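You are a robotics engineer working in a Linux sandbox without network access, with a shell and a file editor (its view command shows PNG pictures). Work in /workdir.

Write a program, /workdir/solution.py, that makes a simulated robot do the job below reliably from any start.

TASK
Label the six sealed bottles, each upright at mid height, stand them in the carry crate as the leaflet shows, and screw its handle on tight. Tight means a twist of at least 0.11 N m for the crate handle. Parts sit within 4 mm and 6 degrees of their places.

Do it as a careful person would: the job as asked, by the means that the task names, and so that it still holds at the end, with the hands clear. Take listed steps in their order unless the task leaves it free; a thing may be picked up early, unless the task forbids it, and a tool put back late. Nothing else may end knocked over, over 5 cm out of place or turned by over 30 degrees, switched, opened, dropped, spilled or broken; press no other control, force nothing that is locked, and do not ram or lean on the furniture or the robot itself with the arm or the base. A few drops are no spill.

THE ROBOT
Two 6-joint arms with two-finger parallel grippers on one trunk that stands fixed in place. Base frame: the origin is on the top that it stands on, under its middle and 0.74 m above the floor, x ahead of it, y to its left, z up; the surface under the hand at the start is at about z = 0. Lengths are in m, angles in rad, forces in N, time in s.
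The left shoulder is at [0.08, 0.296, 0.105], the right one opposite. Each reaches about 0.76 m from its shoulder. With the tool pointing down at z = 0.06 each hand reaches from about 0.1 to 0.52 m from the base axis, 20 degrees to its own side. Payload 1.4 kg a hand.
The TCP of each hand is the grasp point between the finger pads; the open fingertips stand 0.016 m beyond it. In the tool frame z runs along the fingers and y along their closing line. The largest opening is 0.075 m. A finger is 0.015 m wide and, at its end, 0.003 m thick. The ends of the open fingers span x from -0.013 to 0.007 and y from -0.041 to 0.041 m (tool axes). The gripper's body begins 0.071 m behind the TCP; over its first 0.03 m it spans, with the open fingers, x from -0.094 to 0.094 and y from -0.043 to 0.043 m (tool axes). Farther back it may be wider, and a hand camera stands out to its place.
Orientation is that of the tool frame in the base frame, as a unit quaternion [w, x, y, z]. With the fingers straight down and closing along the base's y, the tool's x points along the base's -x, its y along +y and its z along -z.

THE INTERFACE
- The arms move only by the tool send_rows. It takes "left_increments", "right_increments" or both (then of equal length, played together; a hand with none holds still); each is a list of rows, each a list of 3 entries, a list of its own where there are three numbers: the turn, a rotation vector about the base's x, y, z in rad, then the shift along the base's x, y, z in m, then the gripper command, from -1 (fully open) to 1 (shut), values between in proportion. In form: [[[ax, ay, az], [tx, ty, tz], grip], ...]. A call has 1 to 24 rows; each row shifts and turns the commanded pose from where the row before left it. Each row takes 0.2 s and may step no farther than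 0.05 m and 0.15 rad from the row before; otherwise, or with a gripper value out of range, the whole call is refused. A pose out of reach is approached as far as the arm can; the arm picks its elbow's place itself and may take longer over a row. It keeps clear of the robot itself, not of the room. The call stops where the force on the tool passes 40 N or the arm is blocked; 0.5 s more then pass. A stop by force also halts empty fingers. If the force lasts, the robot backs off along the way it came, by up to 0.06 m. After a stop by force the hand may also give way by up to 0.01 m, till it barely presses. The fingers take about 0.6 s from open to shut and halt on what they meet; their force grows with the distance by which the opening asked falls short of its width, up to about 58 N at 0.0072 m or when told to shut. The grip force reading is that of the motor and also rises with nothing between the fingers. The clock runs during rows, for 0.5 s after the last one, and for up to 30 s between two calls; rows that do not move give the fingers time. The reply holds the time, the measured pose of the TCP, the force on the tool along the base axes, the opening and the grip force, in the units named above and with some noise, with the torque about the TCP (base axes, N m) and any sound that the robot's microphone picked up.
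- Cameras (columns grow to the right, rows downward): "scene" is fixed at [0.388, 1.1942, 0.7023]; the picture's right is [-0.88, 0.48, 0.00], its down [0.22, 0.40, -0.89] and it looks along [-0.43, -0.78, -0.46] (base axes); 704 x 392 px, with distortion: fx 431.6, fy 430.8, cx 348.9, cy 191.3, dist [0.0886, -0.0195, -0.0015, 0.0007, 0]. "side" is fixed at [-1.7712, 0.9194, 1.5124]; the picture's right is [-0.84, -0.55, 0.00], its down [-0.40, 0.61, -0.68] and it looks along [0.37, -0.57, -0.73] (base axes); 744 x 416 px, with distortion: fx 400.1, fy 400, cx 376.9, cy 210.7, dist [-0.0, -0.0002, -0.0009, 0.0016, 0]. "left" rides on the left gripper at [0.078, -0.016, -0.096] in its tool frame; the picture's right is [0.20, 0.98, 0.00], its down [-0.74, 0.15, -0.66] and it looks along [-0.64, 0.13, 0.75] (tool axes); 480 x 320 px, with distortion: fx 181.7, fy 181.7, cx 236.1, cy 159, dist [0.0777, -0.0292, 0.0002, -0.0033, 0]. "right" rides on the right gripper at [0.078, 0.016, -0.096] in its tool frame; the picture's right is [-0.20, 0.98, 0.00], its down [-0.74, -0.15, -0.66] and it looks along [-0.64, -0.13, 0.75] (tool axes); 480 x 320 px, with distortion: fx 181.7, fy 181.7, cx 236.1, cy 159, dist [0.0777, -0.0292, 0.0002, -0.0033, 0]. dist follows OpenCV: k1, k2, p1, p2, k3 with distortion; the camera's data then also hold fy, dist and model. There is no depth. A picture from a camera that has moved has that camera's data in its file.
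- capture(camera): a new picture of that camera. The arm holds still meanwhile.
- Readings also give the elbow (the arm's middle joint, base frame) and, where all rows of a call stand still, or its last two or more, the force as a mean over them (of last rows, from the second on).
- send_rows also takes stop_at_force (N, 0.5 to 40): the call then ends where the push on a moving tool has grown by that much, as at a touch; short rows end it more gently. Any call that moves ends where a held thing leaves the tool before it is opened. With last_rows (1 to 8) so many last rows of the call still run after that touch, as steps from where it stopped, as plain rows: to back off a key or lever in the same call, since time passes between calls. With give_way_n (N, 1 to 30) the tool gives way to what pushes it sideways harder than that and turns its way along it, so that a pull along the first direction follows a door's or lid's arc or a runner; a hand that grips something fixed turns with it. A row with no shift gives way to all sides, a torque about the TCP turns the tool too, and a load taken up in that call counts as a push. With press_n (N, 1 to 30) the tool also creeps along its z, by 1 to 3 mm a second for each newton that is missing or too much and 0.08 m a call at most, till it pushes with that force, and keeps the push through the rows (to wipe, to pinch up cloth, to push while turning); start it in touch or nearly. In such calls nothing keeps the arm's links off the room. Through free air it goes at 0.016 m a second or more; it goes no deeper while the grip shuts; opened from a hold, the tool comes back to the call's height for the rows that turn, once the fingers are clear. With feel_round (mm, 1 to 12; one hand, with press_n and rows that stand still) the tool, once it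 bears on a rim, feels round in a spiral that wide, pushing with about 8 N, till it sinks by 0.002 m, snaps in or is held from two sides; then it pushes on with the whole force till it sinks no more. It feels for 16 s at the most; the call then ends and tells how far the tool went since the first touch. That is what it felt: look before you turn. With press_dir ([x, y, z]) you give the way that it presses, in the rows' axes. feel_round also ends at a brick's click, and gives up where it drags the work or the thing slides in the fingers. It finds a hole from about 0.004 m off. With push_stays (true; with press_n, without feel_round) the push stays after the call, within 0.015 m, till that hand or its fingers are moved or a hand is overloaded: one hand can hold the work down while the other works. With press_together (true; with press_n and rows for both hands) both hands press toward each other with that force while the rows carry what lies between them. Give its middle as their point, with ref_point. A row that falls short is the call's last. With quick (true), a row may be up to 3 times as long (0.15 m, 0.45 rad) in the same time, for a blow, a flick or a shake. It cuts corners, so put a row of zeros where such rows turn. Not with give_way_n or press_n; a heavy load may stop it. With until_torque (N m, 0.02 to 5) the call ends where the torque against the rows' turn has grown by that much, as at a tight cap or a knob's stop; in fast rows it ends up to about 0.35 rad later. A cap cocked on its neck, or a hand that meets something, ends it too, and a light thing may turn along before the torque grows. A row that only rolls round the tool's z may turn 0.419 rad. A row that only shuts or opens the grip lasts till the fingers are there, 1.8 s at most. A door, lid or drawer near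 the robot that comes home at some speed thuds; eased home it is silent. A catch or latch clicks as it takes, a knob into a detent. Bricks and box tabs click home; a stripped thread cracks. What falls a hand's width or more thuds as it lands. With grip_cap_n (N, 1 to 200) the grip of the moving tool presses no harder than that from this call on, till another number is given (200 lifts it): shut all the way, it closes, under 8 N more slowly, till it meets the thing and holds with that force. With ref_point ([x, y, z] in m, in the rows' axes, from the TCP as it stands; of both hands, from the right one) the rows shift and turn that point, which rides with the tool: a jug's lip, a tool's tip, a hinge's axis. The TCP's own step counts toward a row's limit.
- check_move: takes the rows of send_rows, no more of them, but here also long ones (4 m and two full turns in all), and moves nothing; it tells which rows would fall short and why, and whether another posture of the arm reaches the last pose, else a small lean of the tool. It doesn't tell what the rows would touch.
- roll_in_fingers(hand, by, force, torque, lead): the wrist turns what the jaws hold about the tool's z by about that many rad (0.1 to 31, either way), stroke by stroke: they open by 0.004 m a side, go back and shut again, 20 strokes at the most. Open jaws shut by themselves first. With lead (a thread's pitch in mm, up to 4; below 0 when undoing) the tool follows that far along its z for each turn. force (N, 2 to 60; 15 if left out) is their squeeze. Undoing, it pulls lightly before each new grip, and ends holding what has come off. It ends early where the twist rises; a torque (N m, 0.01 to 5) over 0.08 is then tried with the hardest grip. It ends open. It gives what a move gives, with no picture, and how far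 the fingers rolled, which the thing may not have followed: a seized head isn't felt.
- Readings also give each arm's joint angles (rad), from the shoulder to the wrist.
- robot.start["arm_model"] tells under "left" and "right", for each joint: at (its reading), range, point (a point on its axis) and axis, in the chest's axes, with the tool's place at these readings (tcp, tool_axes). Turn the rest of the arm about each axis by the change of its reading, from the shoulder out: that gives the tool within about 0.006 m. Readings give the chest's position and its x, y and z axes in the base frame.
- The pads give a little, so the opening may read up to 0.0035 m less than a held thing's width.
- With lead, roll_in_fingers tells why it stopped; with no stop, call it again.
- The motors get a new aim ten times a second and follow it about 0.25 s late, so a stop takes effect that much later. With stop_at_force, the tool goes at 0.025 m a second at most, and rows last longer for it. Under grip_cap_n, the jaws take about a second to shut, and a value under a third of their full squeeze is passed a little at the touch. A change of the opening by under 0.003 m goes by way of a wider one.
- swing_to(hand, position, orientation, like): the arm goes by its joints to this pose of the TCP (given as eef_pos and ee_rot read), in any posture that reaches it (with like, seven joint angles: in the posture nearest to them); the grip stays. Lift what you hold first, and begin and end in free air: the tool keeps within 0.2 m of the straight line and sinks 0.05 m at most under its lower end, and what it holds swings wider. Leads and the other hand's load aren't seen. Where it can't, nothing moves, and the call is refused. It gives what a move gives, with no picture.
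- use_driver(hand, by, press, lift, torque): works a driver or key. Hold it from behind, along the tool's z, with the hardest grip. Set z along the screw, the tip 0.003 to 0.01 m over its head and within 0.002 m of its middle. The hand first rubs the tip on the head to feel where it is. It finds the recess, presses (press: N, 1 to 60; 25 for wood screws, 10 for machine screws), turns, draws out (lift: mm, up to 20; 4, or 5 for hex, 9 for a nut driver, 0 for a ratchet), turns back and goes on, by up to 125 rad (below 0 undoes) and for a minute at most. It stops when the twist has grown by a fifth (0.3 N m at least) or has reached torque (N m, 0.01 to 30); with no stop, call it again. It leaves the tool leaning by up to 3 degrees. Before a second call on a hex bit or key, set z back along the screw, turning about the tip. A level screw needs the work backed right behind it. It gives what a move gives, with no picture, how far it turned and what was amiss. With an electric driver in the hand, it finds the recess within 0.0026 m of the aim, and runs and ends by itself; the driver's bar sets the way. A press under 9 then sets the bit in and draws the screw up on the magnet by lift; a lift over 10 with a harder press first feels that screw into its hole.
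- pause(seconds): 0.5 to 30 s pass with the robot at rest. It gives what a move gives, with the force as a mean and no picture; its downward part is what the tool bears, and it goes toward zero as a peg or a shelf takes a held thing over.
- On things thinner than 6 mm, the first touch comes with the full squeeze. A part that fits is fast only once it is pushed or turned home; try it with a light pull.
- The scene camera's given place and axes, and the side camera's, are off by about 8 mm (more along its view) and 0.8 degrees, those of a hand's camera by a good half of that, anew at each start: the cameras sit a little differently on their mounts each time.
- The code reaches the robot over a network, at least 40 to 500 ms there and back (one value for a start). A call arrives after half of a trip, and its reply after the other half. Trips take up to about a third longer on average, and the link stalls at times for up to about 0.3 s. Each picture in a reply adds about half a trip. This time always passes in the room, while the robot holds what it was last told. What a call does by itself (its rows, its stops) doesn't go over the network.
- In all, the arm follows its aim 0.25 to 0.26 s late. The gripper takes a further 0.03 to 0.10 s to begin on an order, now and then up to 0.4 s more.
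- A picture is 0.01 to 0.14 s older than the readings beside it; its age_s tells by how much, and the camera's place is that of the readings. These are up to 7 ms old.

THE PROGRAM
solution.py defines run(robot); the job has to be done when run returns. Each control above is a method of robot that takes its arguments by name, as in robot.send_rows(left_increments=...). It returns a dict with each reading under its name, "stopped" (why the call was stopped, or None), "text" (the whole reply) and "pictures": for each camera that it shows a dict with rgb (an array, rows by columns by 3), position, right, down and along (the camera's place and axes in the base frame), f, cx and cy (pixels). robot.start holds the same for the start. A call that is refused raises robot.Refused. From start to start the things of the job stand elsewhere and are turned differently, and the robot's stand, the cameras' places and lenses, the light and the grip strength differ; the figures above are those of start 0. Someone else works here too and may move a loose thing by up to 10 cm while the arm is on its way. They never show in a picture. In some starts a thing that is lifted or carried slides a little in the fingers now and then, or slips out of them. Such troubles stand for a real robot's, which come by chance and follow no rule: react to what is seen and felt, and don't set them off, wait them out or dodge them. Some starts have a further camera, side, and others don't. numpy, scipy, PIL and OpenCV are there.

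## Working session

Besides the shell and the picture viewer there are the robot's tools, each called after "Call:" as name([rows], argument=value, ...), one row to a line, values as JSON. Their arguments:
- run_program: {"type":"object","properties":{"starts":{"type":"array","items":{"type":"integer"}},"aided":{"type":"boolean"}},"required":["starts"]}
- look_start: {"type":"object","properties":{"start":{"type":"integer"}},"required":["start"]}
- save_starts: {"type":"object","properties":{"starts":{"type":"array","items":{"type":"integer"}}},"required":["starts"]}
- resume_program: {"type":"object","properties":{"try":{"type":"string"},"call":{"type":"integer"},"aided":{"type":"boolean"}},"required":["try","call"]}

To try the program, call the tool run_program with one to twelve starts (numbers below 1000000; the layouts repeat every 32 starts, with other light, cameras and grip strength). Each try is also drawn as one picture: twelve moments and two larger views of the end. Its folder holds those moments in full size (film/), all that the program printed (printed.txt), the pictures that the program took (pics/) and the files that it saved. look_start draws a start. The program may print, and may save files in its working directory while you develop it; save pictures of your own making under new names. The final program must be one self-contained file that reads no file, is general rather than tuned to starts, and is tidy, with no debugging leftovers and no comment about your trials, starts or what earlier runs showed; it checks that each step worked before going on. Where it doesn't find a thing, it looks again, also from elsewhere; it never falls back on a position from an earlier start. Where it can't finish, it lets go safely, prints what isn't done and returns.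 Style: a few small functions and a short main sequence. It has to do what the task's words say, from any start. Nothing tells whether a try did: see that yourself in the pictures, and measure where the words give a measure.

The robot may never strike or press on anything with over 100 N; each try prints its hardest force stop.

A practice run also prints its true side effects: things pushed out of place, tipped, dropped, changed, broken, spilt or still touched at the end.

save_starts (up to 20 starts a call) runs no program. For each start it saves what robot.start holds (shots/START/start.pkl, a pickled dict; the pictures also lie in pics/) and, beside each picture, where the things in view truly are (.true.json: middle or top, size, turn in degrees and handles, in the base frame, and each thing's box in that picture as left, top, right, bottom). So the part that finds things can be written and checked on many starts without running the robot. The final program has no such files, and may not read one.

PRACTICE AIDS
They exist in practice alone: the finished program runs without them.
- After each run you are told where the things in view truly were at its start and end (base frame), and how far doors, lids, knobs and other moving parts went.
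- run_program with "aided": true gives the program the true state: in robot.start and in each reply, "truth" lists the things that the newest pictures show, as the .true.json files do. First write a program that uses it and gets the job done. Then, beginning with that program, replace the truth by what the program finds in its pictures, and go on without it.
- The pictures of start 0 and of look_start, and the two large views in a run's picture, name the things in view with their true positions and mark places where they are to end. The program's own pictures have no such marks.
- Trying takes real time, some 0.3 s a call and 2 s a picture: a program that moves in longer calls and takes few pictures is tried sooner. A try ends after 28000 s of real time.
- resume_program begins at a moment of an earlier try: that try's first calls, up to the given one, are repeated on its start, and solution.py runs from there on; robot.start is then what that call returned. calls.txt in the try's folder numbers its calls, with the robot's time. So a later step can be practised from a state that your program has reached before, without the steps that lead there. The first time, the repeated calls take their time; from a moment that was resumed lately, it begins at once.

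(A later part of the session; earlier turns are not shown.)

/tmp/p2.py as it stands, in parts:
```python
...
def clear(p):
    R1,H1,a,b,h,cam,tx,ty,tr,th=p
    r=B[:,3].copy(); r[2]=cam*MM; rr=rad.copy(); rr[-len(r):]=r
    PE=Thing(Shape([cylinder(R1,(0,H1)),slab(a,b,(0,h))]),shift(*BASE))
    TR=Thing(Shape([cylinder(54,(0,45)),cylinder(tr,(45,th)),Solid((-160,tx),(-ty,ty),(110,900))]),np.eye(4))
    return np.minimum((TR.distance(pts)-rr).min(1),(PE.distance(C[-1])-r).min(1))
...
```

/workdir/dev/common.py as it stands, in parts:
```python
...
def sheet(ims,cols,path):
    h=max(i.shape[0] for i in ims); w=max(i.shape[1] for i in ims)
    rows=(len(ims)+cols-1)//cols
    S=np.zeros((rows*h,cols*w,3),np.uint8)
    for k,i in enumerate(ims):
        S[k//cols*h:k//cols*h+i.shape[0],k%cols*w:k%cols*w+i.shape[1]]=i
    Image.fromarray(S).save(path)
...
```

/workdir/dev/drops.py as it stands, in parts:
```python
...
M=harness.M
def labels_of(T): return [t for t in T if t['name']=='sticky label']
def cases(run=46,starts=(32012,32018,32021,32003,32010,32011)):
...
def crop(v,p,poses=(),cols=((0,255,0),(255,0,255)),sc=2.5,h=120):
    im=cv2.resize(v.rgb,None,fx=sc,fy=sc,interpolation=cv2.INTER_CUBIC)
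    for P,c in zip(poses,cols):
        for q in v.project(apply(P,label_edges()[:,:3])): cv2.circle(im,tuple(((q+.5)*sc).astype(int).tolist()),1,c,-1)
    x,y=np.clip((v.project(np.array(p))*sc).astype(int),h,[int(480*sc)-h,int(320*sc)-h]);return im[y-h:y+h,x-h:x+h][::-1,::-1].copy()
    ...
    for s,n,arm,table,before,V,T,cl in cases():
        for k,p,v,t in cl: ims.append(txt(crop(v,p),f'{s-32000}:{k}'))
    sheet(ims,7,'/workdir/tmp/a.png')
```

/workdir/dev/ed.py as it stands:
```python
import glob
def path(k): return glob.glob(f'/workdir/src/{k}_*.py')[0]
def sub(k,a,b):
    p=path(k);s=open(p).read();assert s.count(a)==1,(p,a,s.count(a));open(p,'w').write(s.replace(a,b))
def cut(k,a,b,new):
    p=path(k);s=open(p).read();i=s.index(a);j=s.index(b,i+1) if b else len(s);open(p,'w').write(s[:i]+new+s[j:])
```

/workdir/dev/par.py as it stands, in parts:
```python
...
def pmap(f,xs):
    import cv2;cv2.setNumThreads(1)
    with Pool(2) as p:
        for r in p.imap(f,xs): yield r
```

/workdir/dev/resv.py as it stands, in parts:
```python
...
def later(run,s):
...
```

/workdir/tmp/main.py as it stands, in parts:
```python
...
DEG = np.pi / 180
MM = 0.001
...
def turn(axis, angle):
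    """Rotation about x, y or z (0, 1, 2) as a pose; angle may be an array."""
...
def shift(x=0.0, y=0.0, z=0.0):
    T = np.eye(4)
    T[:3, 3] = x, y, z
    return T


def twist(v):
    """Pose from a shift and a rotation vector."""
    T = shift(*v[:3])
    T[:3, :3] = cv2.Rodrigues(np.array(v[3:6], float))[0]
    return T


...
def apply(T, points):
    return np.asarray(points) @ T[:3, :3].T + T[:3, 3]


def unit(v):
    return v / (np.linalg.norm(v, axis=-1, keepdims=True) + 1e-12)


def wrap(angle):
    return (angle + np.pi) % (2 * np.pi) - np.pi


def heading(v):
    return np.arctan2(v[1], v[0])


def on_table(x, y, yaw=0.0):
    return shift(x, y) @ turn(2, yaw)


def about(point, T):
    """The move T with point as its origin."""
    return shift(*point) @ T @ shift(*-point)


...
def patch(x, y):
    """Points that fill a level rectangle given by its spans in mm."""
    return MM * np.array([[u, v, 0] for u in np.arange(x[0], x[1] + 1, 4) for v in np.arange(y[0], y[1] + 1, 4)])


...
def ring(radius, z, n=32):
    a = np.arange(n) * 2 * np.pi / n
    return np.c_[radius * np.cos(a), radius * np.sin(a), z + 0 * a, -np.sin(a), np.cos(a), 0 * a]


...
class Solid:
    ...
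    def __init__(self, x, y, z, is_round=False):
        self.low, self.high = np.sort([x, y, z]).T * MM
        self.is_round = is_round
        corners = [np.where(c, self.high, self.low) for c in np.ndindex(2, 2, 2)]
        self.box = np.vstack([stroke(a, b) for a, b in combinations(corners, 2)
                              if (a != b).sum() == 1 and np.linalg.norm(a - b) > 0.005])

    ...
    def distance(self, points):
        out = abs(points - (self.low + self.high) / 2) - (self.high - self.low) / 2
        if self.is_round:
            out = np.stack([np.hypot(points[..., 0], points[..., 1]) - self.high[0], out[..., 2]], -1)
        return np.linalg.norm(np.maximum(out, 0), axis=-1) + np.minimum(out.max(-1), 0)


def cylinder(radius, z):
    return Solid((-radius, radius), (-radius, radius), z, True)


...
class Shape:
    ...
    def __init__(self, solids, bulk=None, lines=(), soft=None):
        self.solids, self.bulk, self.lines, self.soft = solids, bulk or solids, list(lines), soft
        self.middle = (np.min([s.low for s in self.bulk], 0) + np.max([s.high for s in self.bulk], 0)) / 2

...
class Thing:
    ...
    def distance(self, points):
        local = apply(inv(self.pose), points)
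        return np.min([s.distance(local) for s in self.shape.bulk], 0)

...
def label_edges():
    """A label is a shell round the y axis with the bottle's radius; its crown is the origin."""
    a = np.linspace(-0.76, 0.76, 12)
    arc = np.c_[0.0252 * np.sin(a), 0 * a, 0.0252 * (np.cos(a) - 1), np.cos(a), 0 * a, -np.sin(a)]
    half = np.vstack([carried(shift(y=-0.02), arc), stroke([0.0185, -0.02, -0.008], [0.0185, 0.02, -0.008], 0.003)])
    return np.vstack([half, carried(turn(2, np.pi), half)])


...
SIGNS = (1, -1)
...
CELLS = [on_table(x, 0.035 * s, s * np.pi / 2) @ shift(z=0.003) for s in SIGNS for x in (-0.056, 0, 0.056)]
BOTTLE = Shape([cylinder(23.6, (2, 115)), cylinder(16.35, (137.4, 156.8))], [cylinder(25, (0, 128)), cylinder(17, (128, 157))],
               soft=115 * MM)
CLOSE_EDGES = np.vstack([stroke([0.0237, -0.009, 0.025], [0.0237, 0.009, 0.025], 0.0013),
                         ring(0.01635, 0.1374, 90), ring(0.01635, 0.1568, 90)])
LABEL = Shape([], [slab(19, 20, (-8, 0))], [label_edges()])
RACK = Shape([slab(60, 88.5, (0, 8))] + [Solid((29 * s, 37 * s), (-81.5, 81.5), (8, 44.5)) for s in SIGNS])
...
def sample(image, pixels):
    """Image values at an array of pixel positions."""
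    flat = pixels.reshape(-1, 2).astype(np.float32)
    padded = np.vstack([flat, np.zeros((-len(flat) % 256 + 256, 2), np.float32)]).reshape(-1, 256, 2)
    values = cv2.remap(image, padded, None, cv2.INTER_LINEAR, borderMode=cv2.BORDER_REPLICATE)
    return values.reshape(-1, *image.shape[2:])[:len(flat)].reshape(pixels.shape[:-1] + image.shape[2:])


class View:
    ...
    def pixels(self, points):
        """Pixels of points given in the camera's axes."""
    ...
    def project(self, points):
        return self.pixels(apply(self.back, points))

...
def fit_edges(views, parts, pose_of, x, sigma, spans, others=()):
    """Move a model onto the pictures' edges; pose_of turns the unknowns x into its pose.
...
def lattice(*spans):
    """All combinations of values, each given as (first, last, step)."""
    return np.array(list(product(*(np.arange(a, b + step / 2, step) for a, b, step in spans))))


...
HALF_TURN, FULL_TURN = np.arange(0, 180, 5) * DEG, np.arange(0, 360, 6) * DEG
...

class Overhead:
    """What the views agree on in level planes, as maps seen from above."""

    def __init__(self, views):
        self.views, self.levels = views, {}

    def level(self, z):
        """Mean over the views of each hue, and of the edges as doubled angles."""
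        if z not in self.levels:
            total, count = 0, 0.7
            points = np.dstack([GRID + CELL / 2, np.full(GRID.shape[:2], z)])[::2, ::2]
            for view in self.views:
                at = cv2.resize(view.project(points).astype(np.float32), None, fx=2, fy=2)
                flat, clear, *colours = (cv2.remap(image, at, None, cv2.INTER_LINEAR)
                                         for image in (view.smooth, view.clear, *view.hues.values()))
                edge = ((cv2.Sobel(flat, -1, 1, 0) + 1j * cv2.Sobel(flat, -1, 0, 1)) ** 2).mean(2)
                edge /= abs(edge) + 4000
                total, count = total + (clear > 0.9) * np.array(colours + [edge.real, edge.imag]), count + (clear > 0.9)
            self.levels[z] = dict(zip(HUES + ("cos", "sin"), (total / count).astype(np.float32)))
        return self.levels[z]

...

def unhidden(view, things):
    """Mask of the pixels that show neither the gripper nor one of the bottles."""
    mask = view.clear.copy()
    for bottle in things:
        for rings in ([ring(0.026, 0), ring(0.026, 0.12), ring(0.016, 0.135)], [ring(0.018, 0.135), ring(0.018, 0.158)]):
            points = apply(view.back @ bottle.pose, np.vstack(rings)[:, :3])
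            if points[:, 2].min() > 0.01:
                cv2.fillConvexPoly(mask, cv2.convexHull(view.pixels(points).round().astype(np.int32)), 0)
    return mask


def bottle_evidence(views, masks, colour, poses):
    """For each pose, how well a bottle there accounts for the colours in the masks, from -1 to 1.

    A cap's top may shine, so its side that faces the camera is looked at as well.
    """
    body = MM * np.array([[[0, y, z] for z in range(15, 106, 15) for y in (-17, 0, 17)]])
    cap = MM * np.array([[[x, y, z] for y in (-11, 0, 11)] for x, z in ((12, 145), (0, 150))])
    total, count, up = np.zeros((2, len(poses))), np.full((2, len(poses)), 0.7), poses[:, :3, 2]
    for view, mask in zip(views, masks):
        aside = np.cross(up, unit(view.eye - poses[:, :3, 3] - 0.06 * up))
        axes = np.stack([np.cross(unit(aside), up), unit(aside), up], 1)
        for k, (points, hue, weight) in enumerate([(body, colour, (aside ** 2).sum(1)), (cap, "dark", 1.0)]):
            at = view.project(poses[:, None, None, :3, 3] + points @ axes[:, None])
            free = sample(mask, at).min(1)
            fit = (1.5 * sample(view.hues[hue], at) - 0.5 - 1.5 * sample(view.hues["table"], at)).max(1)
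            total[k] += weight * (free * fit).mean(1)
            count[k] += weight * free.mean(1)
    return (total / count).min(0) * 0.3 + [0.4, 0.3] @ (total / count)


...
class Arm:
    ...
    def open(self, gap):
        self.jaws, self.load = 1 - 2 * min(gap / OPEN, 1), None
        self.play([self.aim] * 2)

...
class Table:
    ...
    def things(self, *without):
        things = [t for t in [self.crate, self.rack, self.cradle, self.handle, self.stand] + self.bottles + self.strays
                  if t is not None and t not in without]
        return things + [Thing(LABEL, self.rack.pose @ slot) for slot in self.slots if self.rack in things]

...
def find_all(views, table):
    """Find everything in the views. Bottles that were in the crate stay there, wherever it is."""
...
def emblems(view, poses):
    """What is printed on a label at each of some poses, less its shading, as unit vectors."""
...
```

View /workdir/tmp/a.png

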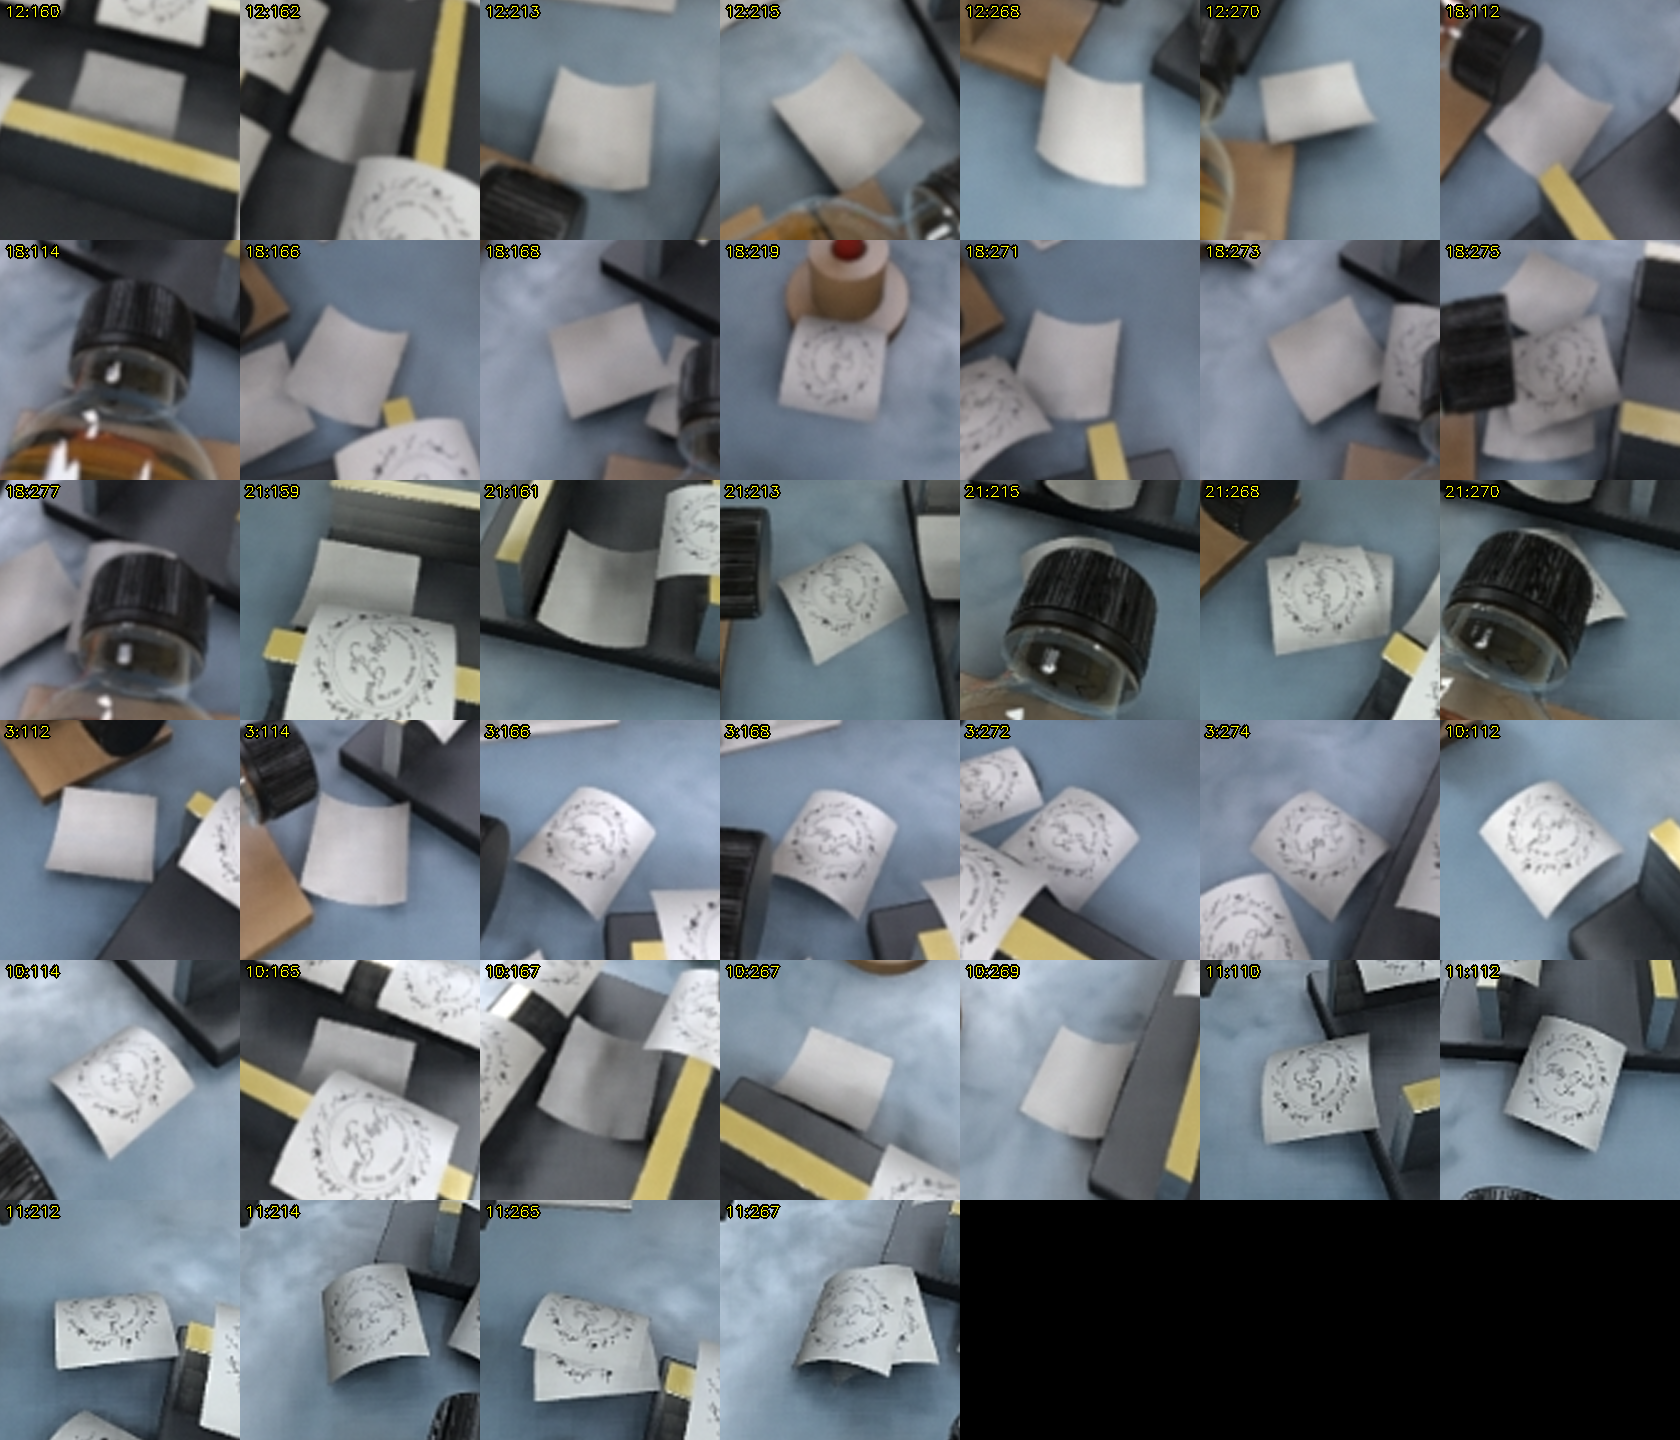

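```bash
cd /workdir; sed -n 1,59p src/b_shapes.py; sed -n 215,260p src/c_vision.py; grep -n "^def \|^[A-Z_]* = " src/a_base.py; sed -n '/^def tool_pose/,/^def ik/p' src/a_base.py | head -50; cat dev/par.py
```

```text
# ------------------------------------------------------------------ shapes

def patch(x, y):
    """Points that fill a level rectangle given by its spans in mm."""
    return MM * np.array([[u, v, 0] for u in np.arange(x[0], x[1] + 1, 4) for v in np.arange(y[0], y[1] + 1, 4)])


def stroke(a, b, spacing=0.005):
    """Points along an edge, each followed by the edge's direction."""
    a, b = np.array(a, float), np.array(b, float)
    n = max(2, int(np.linalg.norm(b - a) / spacing))
    return np.c_[a + np.outer((np.arange(n) + 0.5) / n, b - a), np.tile(unit(b - a), (n, 1))]


def ring(radius, z, n=32):
    a = np.arange(n) * 2 * np.pi / n
    return np.c_[radius * np.cos(a), radius * np.sin(a), z + 0 * a, -np.sin(a), np.cos(a), 0 * a]


def carried(T, edges):
    return np.c_[apply(T, edges[:, :3]), edges[:, 3:] @ T[:3, :3].T]


class Solid:
    """A box, or a cylinder round the z axis, given by its spans in mm."""

    def __init__(self, x, y, z, is_round=False):
        self.low, self.high = np.sort([x, y, z]).T * MM
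        self.is_round = is_round
        corners = [np.where(c, self.high, self.low) for c in np.ndindex(2, 2, 2)]
        self.box = np.vstack([stroke(a, b) for a, b in combinations(corners, 2)
                              if (a != b).sum() == 1 and np.linalg.norm(a - b) > 0.005])

    def edges(self, eye):
        if not self.is_round:
            return self.box
        r, (z0, z1) = self.high[0], (self.low[2], self.high[2])
        spread = np.arccos(min(1, r / np.hypot(*eye[:2])))
        flanks = [r * np.array([np.cos(a), np.sin(a)]) for a in heading(eye) + np.array([spread, -spread])]
        return np.vstack([ring(r, z0), ring(r, z1)] + [stroke([*f, z0], [*f, z1], 0.004) for f in flanks])

    def core(self):
        """Points well inside the outline, from wherever it is seen."""
        steps = np.array(list(np.ndindex(5, 5, 5))) / 2 - 1
        return (self.high + self.low) / 2 + steps * (self.high - self.low) * (0.25 if self.is_round else 0.45)

    def hides(self, points, eye, grow):
        d = eye - points + 1e-9
        a, b = (self.low - grow - points) / d, (self.high + grow - points) / d
        near, far = np.minimum(a, b).max(1), np.maximum(a, b).min(1)
        if self.is_round:
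            p, d = points[:, :2], d[:, :2]
            t = -(p * d).sum(1) / (d * d).sum(1)
            inside = (self.high[0] + grow) ** 2 - ((p + t[:, None] * d) ** 2).sum(1)
            half = np.sqrt(np.maximum(inside, 0) / (d * d).sum(1))
            near, far = np.maximum(near, t - half), np.minimum(far, t + half)
        return np.minimum(far, 1) > np.maximum(near, 0)

    def distance(self, points):
    return np.vstack(shown)


def fit_edges(views, parts, pose_of, x, sigma, spans, others=()):
    """Move a model onto the pictures' edges; pose_of turns the unknowns x into its pose.

    Gives that pose and the share of the edges in view that are there.
    """
    hits = 0.0
    for span in spans:
        pose = pose_of(x)
        shown = [(view, model_edges(view, parts, pose, others)) for view in views]
        found = [(view, edges[:, :3], *view.match(carried(pose, edges), span)) for view, edges in shown if len(edges)]
        if not found:
            break
        ok = np.concatenate([f[-1] for f in found])

        def misses(x):
            T = pose_of(x)
            return np.concatenate([((v.project(apply(T, p)) - at) * n).sum(1) for v, p, at, n, _ in found])[ok]

        x, r = least_squares(misses, x, 0 * x, sigma, max(0.4, span * 0.2))
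        hits = (abs(r) < 0.8).sum() / (len(ok) + 10)
    return pose_of(x), hits


def edge_support(view, parts, poses, others, pardon):
    """For each of some similar poses, how strong the picture's edges are along those of a model.

    Edges out of view count against a pose, less the share to pardon.
    """
    middle = poses[len(poses) // 2]
    edges = model_edges(view, parts, middle, others)
    if not len(edges):
        return np.zeros(len(poses))
    edges = edges[::len(edges) // 150 + 1]
    at = view.project(edges[:, :3] @ np.swapaxes(poses[:, :3, :3], 1, 2) + poses[:, None, :3, 3])
    normal = view.normals(carried(middle, edges))[1]
    rise = np.linalg.norm(sample(view.smooth, at + 1.5 * normal) - sample(view.smooth, at - 1.5 * normal), axis=2)
    seen = sample(view.clear, at)
    return (seen * rise / (rise + 30)).mean(1) / (1 - pardon + pardon * seen.mean(1))


def lattice(*spans):
    """All combinations of values, each given as (first, last, step)."""
    return np.array(list(product(*(np.arange(a, b + step / 2, step) for a, b, step in spans))))
13:DEG = np.pi / 180
14:MM = 0.001
23:def turn(axis, angle):
33:def shift(x=0.0, y=0.0, z=0.0):
39:def twist(v):
46:def inv(T):
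50:def apply(T, points):
54:def unit(v):
58:def wrap(angle):
62:def heading(v):
66:def on_table(x, y, yaw=0.0):
70:def about(point, T):
75:def step_between(A, B):
80:def least_squares(residuals, x, prior, sigma, scale, rounds=6):
93:SIDE = {"left": 1, "right": -1}
94:BASE = np.array([0.06, 0.3])
95:Q_LOW = np.array([-2.583, -1.536, 0.35, -1.536, 0.035, -2.059])
96:Q_HIGH = np.array([3.019, 2.059, 3.054, 1.536, 3.107, 2.059])
98:TCP = shift(0.044, 0, 0.1663)
101:def link_frames(q, side=1):
111:def fk(q, side=1):
115:def ik(T, side=1):
131:def joint_room(q):
136:def tool_pose(point, yaw, pitch=0.0, roll=0.0):
141:def base_error(offsets):
147:def facing(T):
152:def bearing(point):
156:def reach(point):
160:def polar(angle, radius, z):
def tool_pose(point, yaw, pitch=0.0, roll=0.0):
    """Fingers down, facing along yaw, then swung forward by pitch and rolled."""
    return shift(*point) @ turn(2, yaw) @ turn(1, np.pi - pitch) @ turn(2, roll)


def base_error(offsets):
    """Errors of the joint readings turn the tool, but hardly shift it where the readings were zeroed."""
    zeroed = ik(tool_pose([0.38, 0.3, 0.2], 0, 10 * DEG))
    return shift(*(fk(zeroed) - fk(zeroed + offsets))[:3, 3] + [-0.002, 0, 0.003])


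def facing(T):
    """The yaw of a tool pose."""
    return heading(T[:3, 1]) - np.pi / 2


def bearing(point):
    return heading(point[:2] - BASE)


def reach(point):
    return np.linalg.norm(point[:2] - BASE)


def polar(angle, radius, z):
    return np.array([*(BASE + radius * np.array([np.cos(angle), np.sin(angle)])), z])
import os
os.environ['OMP_NUM_THREADS']=os.environ['OPENBLAS_NUM_THREADS']='1'
from multiprocessing import Pool
def pmap(f,xs):
    import cv2;cv2.setNumThreads(1)
    with Pool(2) as p:
        for r in p.imap(f,xs): yield r
```

```bash
cd /workdir/dev; cat > /tmp/e1.py <<'EOF'
from ed import *
sub('d','''    def __init__(self, views):
        self.views, self.levels = views, {}
''','''    def __init__(self, views, things=()):
        self.views, self.masks, self.levels = views, [unhidden(view, things) for view in views], {}
''')
sub('d','for view in self.views:\n                at =','for view, mask in zip(self.views, self.masks):\n                at =')
sub('d','(view.smooth, view.clear, *view.hues.values())','(view.smooth, mask, *view.hues.values())')
cut('d','def unhidden','def bottle_evidence','')
sub('d','class Overhead:','''def unhidden(view, things):
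    """Mask of the pixels that show neither the gripper nor some things, flat bases aside."""
    mask = view.clear.copy()
    for thing in things:
        for hull in thing.shape.hulls:
            points = apply(view.back @ thing.pose, hull)
            if points[:, 2].min() > 0.01:
                cv2.fillConvexPoly(mask, cv2.convexHull(view.pixels(points).round().astype(np.int32)), 0)
    return mask


class Overhead:''')
sub('b','''        self.middle = (np''','''        self.hulls = [s.hull() for s in self.bulk if not 0 < s.high[2] < 0.013]
        self.middle = (np''')
sub('b','''    def core(self):''','''    def hull(self):
        """Points round the solid, a little outside it."""
        low, high = self.low - MM, self.high + MM
        if self.is_round:
            return np.vstack([ring(high[0], z)[:, :3] for z in (low[2], high[2])])
        return np.array([np.where(corner, high, low) for corner in np.ndindex(2, 2, 2)])

    def core(self):''')
sub('b','''[cylinder(25, (0, 128)), cylinder(17, (128, 157))],
               soft=115 * MM)
''','''[cylinder(25, (0, 128)), cylinder(17, (128, 157))],
               soft=115 * MM)
BOTTLE.hulls = [np.vstack([ring(r * MM, z * MM)[:, :3] for r, z in rings])
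                for rings in ([(26, 0), (26, 120), (16, 135)], [(18, 135), (18, 158)])]
''')
EOF
PYTHONPATH=. python /tmp/e1.py
cat > hints.py <<'EOF'
from drops import *
import time
from par import pmap
CACHE='/workdir/tmp/drops.pkl'
def allcases():
    for s,n,arm,table,before,V,T,cl in cases(): yield f'{s-32000}:{n}',V(),table,T
    import resv
    for n,V,table,T in resv.later(45,'400005'):
        if n<400: M.find_all(V,table);yield f'5:{n}',V,table,labels_of(T)
if __name__=='__main__':
    out=[]
    for name,V,table,T in allcases():
        table.strays=[]
        top=M.Overhead(V,table.things());lv={z:top.level(z) for z in (.006,.016,.044)}
        out.append((name,lv,table.rack.pose,table.cradle.pose,[s[:3,3] for s in table.slots],T))
    pickle.dump(out,open(CACHE,'wb'))
    ims=[]
    for name,lv,rack,cradle,slots,T in out:
        c=(rack[:2,3]+cradle[:2,3])/2;j,i=((c-GRID[0,0])/CELL).astype(int)
        im=np.dstack([lv[.006]['white'],lv[.016]['white'],lv[.006]['table']*.6])[i-55:i+45,j-40:j+45]
        im=cv2.resize((255*im).astype(np.uint8),None,fx=3,fy=3,interpolation=cv2.INTER_NEAREST)
        for t in T:
            p=((np.array(t['centre'][:2])-GRID[0,0])/CELL-[j-40,i-55]+.5)*3;cv2.circle(im,tuple(p.astype(int).tolist()),3,(0,255,255) if t['centre'][2]>.035 else (255,0,255),-1)
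        ims.append(txt(im,name))
    sheet(ims,7,'/workdir/tmp/a.png')
EOF
time python hints.py
```

```text
real	1m13.429s
user	1m16.558s
sys	0m0.957s
```

View /workdir/tmp/a.png

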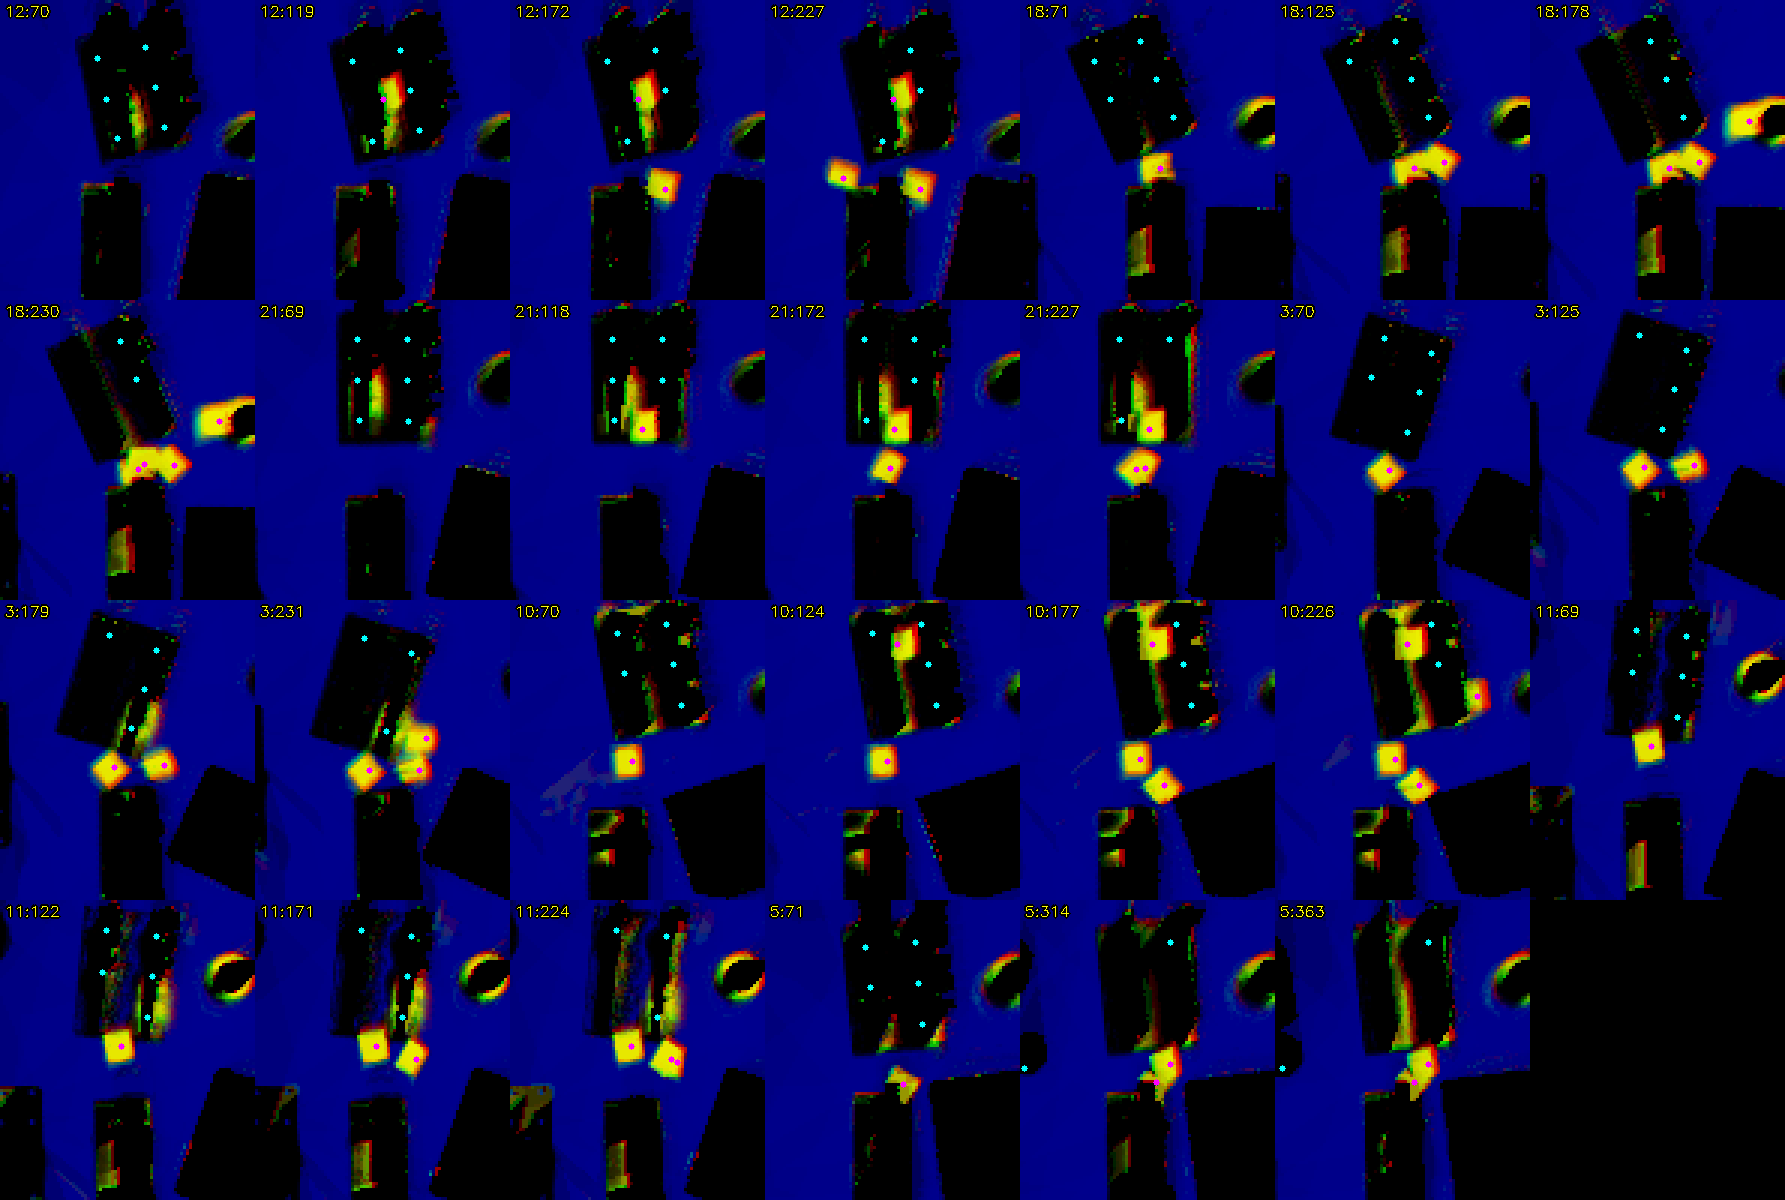

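```bash
cd /workdir/dev; cat > lab6.py <<'EOF'
from drops import *
from main import *
from par import pmap
import time
# flat or propped on either face, or standing on an arched end
ATTITUDES = [slant @ face for face in (np.eye(4), turn(1, np.pi))
             for slant in [np.eye(4)] + [turn(axis, s * 20 * DEG) for axis in (0, 1) for s in SIGNS]] + [turn(0, np.pi / 2)]
RIM = label_edges()[:, :3]

def fallen(spot, yaw, attitude=np.eye(4)):
    """A label that rests on a spot."""
    pose = turn(2, yaw) @ attitude @ shift(*-LABEL.middle)
    return Thing(LABEL, shift(*spot) @ shift(z=-apply(pose, RIM)[:, 2].min()) @ pose)

def rim_contrast(view, mask, poses):
    """For each pose of a label, how much paler a picture is inside its rim than outside."""
    pale = np.log(np.maximum(2 * view.smooth.min(2) - view.smooth.max(2), 0) + 30)
    at = view.project(RIM @ np.swapaxes(poses[:, :3, :3], 1, 2) + poses[:, None, :3, 3])
    outward = 2.5 * unit(at - at.mean(1, keepdims=True))
    return (sample(mask, at) * np.tanh((sample(pale, at - outward) - sample(pale, at + outward)) / 0.3)).mean(1)

def fit_fallen(view, pose, others):
    middle=apply(pose,LABEL.middle)
    return fit_edges([view], [(LABEL, np.eye(4))], lambda x: about(middle, twist(x)) @ pose, np.zeros(6),
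                          [0.01, 0.01, 0.005, 0.15, 0.15, 0.2], (5, 4, 3, 2, 1.5, 1.5), others)

def read_label(view, near, emblem, others, dbg=None):
    mask = unhidden(view, others)
    steps = MM * lattice((-40, 40, 4), (-40, 40, 4), (0, 0, 1))
    paper = sample(view.hues["white"] * mask, view.project(near + [0,0,.008] + steps[:, None] + patch((-16, 16), (-16, 16)))).mean(1)
    spot = near + steps[np.argmax(paper - 4 * np.linalg.norm(steps, axis=1))]
    moves = np.array([shift(*m) for m in MM * lattice((-12, 12, 2), (-12, 12, 2), (0, 0, 1))])
    rated = []
    for attitude, yaw in product(ATTITUDES, FULL_TURN[::2]):
        if yaw < np.pi or attitude is ATTITUDES[-1]:
            poses = moves @ fallen(spot, yaw, attitude).pose
            scores = rim_contrast(view, mask, poses)
            rated.append((scores.max(), poses[scores.argmax()]))
    rated.sort(key=lambda pair: -pair[0])
    faces = {True: [], False: []}
    for _, pose in rated:
        faces[pose[:3, 2] @ (view.eye - pose[:3, 3]) > 0].append(pose)
    res=[]
    for side in (True, False):
        fits = [fit_fallen(view, pose, others) for pose in faces[side][:6]]
        res.append(max(fits, key=lambda f: f[1]+rim_contrast(view,mask,f[0][None])[0]))
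    (front, h1), (back, h2) = res
    poses = np.array([front @ on_table(x * MM, y * MM, yaw * DEG) for x, y, yaw in lattice((-3, 3, 0.6), (-3, 3, 0.6), (0, 270, 90))])
    likeness = emblems(view, poses) @ emblem
    printed = likeness.max() > 0.45
    pose = poses[likeness.argmax()] if printed else back
    if dbg is not None: dbg.update(paper=paper.max(),like=likeness.max(),h=(h1,h2),c=rim_contrast(view,mask,np.array([front,back])),front=front,back=back,k=likeness.argmax()%4)
    return pose
def one(s):
    out=[]
    for s,n,arm,table,before,V,T,cl in cases(46,[s]):
        table.strays=[]
        for k,p,v,t in cl:
            t=min(t+T,key=lambda t:np.linalg.norm(t['centre']-p));d={};t0=time.time()
            near=np.array([*p[:2]+np.random.default_rng(k).uniform(-.008,.008,2),.012*(table.rack.distance(p*[1,1,0])<0.001)])
            P=read_label(v,near,table.emblem,table.things(),d)
            e=1000*(apply(P,LABEL.middle)-t['centre'])
            out.append((f"{s-32000}:{k} err {e} tilt {np.arccos(P[2,2])/DEG:.0f}/{t['tilt']} yaw {wrap(heading(P[:3,1])-np.pi/2-t['yaw']*DEG)/DEG:.0f} paper {d['paper']:.2f} like {d['like']:.2f} k{d['k']} hits {d['h'][0]:.2f} {d['h'][1]:.2f} con {d['c'][0]:.2f} {d['c'][1]:.2f} {time.time()-t0:.1f}s",txt(crop(v,p,[P]),f'{s-32000}:{k}')))
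    return out
if __name__=='__main__':
    ims=[]
    for o in pmap(one,(32012,32018,32021,32003,32010,32011)):
        for l,im in o: print(l);ims.append(im)
    sheet(ims,7,'/workdir/tmp/a.png')
EOF
time python lab6.py
```

```text
12:160 err [ 6.06 -2.44  2.49] tilt 163/180 yaw -179 paper 0.72 like 0.18 k0 hits 0.26 0.49 con 0.93 0.86 2.4s
12:162 err [ 0.86 -3.65  3.18] tilt 179/180 yaw -180 paper 0.60 like 0.31 k1 hits 0.50 0.65 con 0.58 0.80 2.7s
12:213 err [-2.31 -0.93 -0.23] tilt 179/180 yaw 1 paper 0.96 like 0.32 k3 hits 0.36 0.77 con 0.68 0.76 2.7s
12:215 err [-0.79 -1.73  1.29] tilt 179/180 yaw -0 paper 0.93 like 0.35 k0 hits 0.46 0.65 con 0.67 0.70 2.7s
12:268 err [ 0.89 -4.2   2.22] tilt 160/161 yaw -180 paper 0.93 like 0.31 k3 hits 0.45 0.75 con 0.74 0.98 2.6s
12:270 err [ 0.91 -3.62  2.62] tilt 160/161 yaw -179 paper 0.78 like 0.34 k0 hits 0.70 0.78 con 0.97 0.96 2.7s
18:112 err [-3.77  1.42  2.15] tilt 179/180 yaw 0 paper 0.94 like 0.37 k3 hits 0.30 0.73 con 0.78 0.72 2.4s
18:114 err [15.65 30.27 16.  ] tilt 90/180 yaw -119 paper 0.24 like 0.17 k2 hits 0.10 0.00 con 0.20 0.32 2.8s
18:166 err [-3.88  0.3   0.27] tilt 179/180 yaw -180 paper 0.92 like 0.34 k2 hits 0.36 0.74 con 0.70 0.77 2.7s
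18:168 err [-4.69  0.2   1.05] tilt 178/180 yaw 180 paper 0.90 like 0.37 k3 hits 0.63 0.80 con 0.83 0.79 2.8s
18:219 err [-2.81  0.21  1.28] tilt 18/16 yaw -0 paper 1.00 like 0.75 k0 hits 0.67 0.55 con 0.78 0.85 2.6s
18:271 err [-4.32  0.54  0.99] tilt 177/176 yaw 179 paper 0.87 like 0.30 k2 hits 0.33 0.70 con 0.68 0.77 2.8s
18:273 err [-5.82 -1.07  1.16] tilt 177/176 yaw 179 paper 0.88 like 0.28 k3 hits 0.48 0.72 con 0.69 0.72 2.7s
18:275 err [-2.87  0.68 -0.73] tilt 17/16 yaw -1 paper 0.93 like 0.70 k2 hits 0.54 0.51 con 0.46 0.45 2.8s
18:277 err [34.87  2.71 -7.04] tilt 177/16 yaw -44 paper 0.89 like 0.25 k1 hits 0.36 0.64 con 0.64 0.60 2.8s
21:159 err [ 8.99 -0.1   0.91] tilt 155/180 yaw 5 paper 0.94 like 0.19 k1 hits 0.35 0.40 con 0.49 0.56 2.6s
21:161 err [-0.85 -3.03  3.27] tilt 179/180 yaw -1 paper 0.79 like 0.20 k3 hits 0.47 0.78 con 0.67 0.76 2.8s
21:213 err [ 1.76 -0.99  2.17] tilt 4/0 yaw -1 paper 0.90 like 0.83 k2 hits 0.82 0.55 con 0.95 0.94 2.7s
21:215 err [  9.37 -54.23   7.24] tilt 160/0 yaw -134 paper 0.57 like 0.09 k1 hits 0.44 0.39 con 0.63 0.66 2.8s
21:268 err [ 1.99 -0.13  2.26] tilt 11/11 yaw -2 paper 0.97 like 0.87 k2 hits 0.68 0.57 con 0.88 0.80 2.6s
21:270 err [20.22 47.42  3.54] tilt 160/11 yaw -131 paper 0.35 like 0.20 k2 hits 0.00 0.00 con 0.34 0.29 2.5s
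3:112 err [-4.46  3.47  1.47] tilt 179/180 yaw 179 paper 0.88 like 0.34 k2 hits 0.73 0.74 con 0.99 0.99 2.8s
3:114 err [-3.28  1.69  1.06] tilt 179/180 yaw 179 paper 0.87 like 0.32 k0 hits 0.45 0.77 con 0.87 0.98 2.6s
3:166 err [-2.37  3.2   0.44] tilt 1/0 yaw 0 paper 0.90 like 0.86 k2 hits 0.79 0.36 con 0.97 0.88 2.5s
3:168 err [-2.14  1.12  0.04] tilt 1/0 yaw -0 paper 0.88 like 0.86 k2 hits 0.75 0.40 con 0.94 0.87 2.5s
3:272 err [-3.8   0.98  1.84] tilt 2/0 yaw -1 paper 0.94 like 0.88 k2 hits 0.68 0.45 con 0.73 0.75 2.4s
3:274 err [-2.27  0.25  0.05] tilt 1/0 yaw -1 paper 0.97 like 0.81 k2 hits 0.82 0.52 con 0.90 0.80 2.4s
10:112 err [-2.18  1.49  2.13] tilt 2/0 yaw -0 paper 0.92 like 0.82 k2 hits 0.75 0.35 con 0.95 0.83 2.5s
10:114 err [-0.55 -1.33 -0.62] tilt 6/0 yaw -2 paper 0.99 like 0.74 k2 hits 0.65 0.50 con 0.87 0.82 2.5s
10:165 err [7.14 2.27 0.08] tilt 153/180 yaw 7 paper 0.39 like 0.18 k0 hits 0.62 0.60 con 0.50 0.56 2.5s
10:167 err [-2.32 -1.27  1.29] tilt 177/180 yaw 179 paper 0.51 like 0.25 k3 hits 0.56 0.72 con 0.48 0.68 2.8s
10:267 err [-1.94  1.44  2.12] tilt 163/164 yaw -1 paper 0.84 like 0.33 k0 hits 0.42 0.80 con 0.86 0.90 2.9s
10:269 err [-2.34  0.81  2.11] tilt 161/164 yaw 180 paper 0.89 like 0.33 k2 hits 0.48 0.78 con 0.71 0.86 2.9s
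11:110 err [-2.84  0.45  2.36] tilt 20/20 yaw -2 paper 1.00 like 0.78 k2 hits 0.72 0.55 con 0.93 0.89 2.8s
11:112 err [-3.28  0.18  2.62] tilt 22/20 yaw -2 paper 0.98 like 0.87 k2 hits 0.83 0.68 con 0.99 0.98 2.9s
11:212 err [-2.16  1.5   1.68] tilt 21/19 yaw -1 paper 0.77 like 0.62 k2 hits 0.67 0.60 con 0.87 0.79 2.9s
11:214 err [-3.73 -0.5   2.79] tilt 20/19 yaw -1 paper 0.88 like 0.76 k2 hits 0.78 0.50 con 0.66 0.56 3.0s
11:265 err [-14.87  -3.59  -5.6 ] tilt 160/23 yaw -158 paper 0.93 like 0.29 k2 hits 0.50 0.55 con 0.68 0.64 2.9s
11:267 err [-11.92 -11.76  -7.39] tilt 160/23 yaw -67 paper 0.98 like 0.25 k2 hits 0.52 0.45 con 0.73 0.70 2.9s
real	0m58.857s
user	1m46.255s
sys	0m0.414s
```

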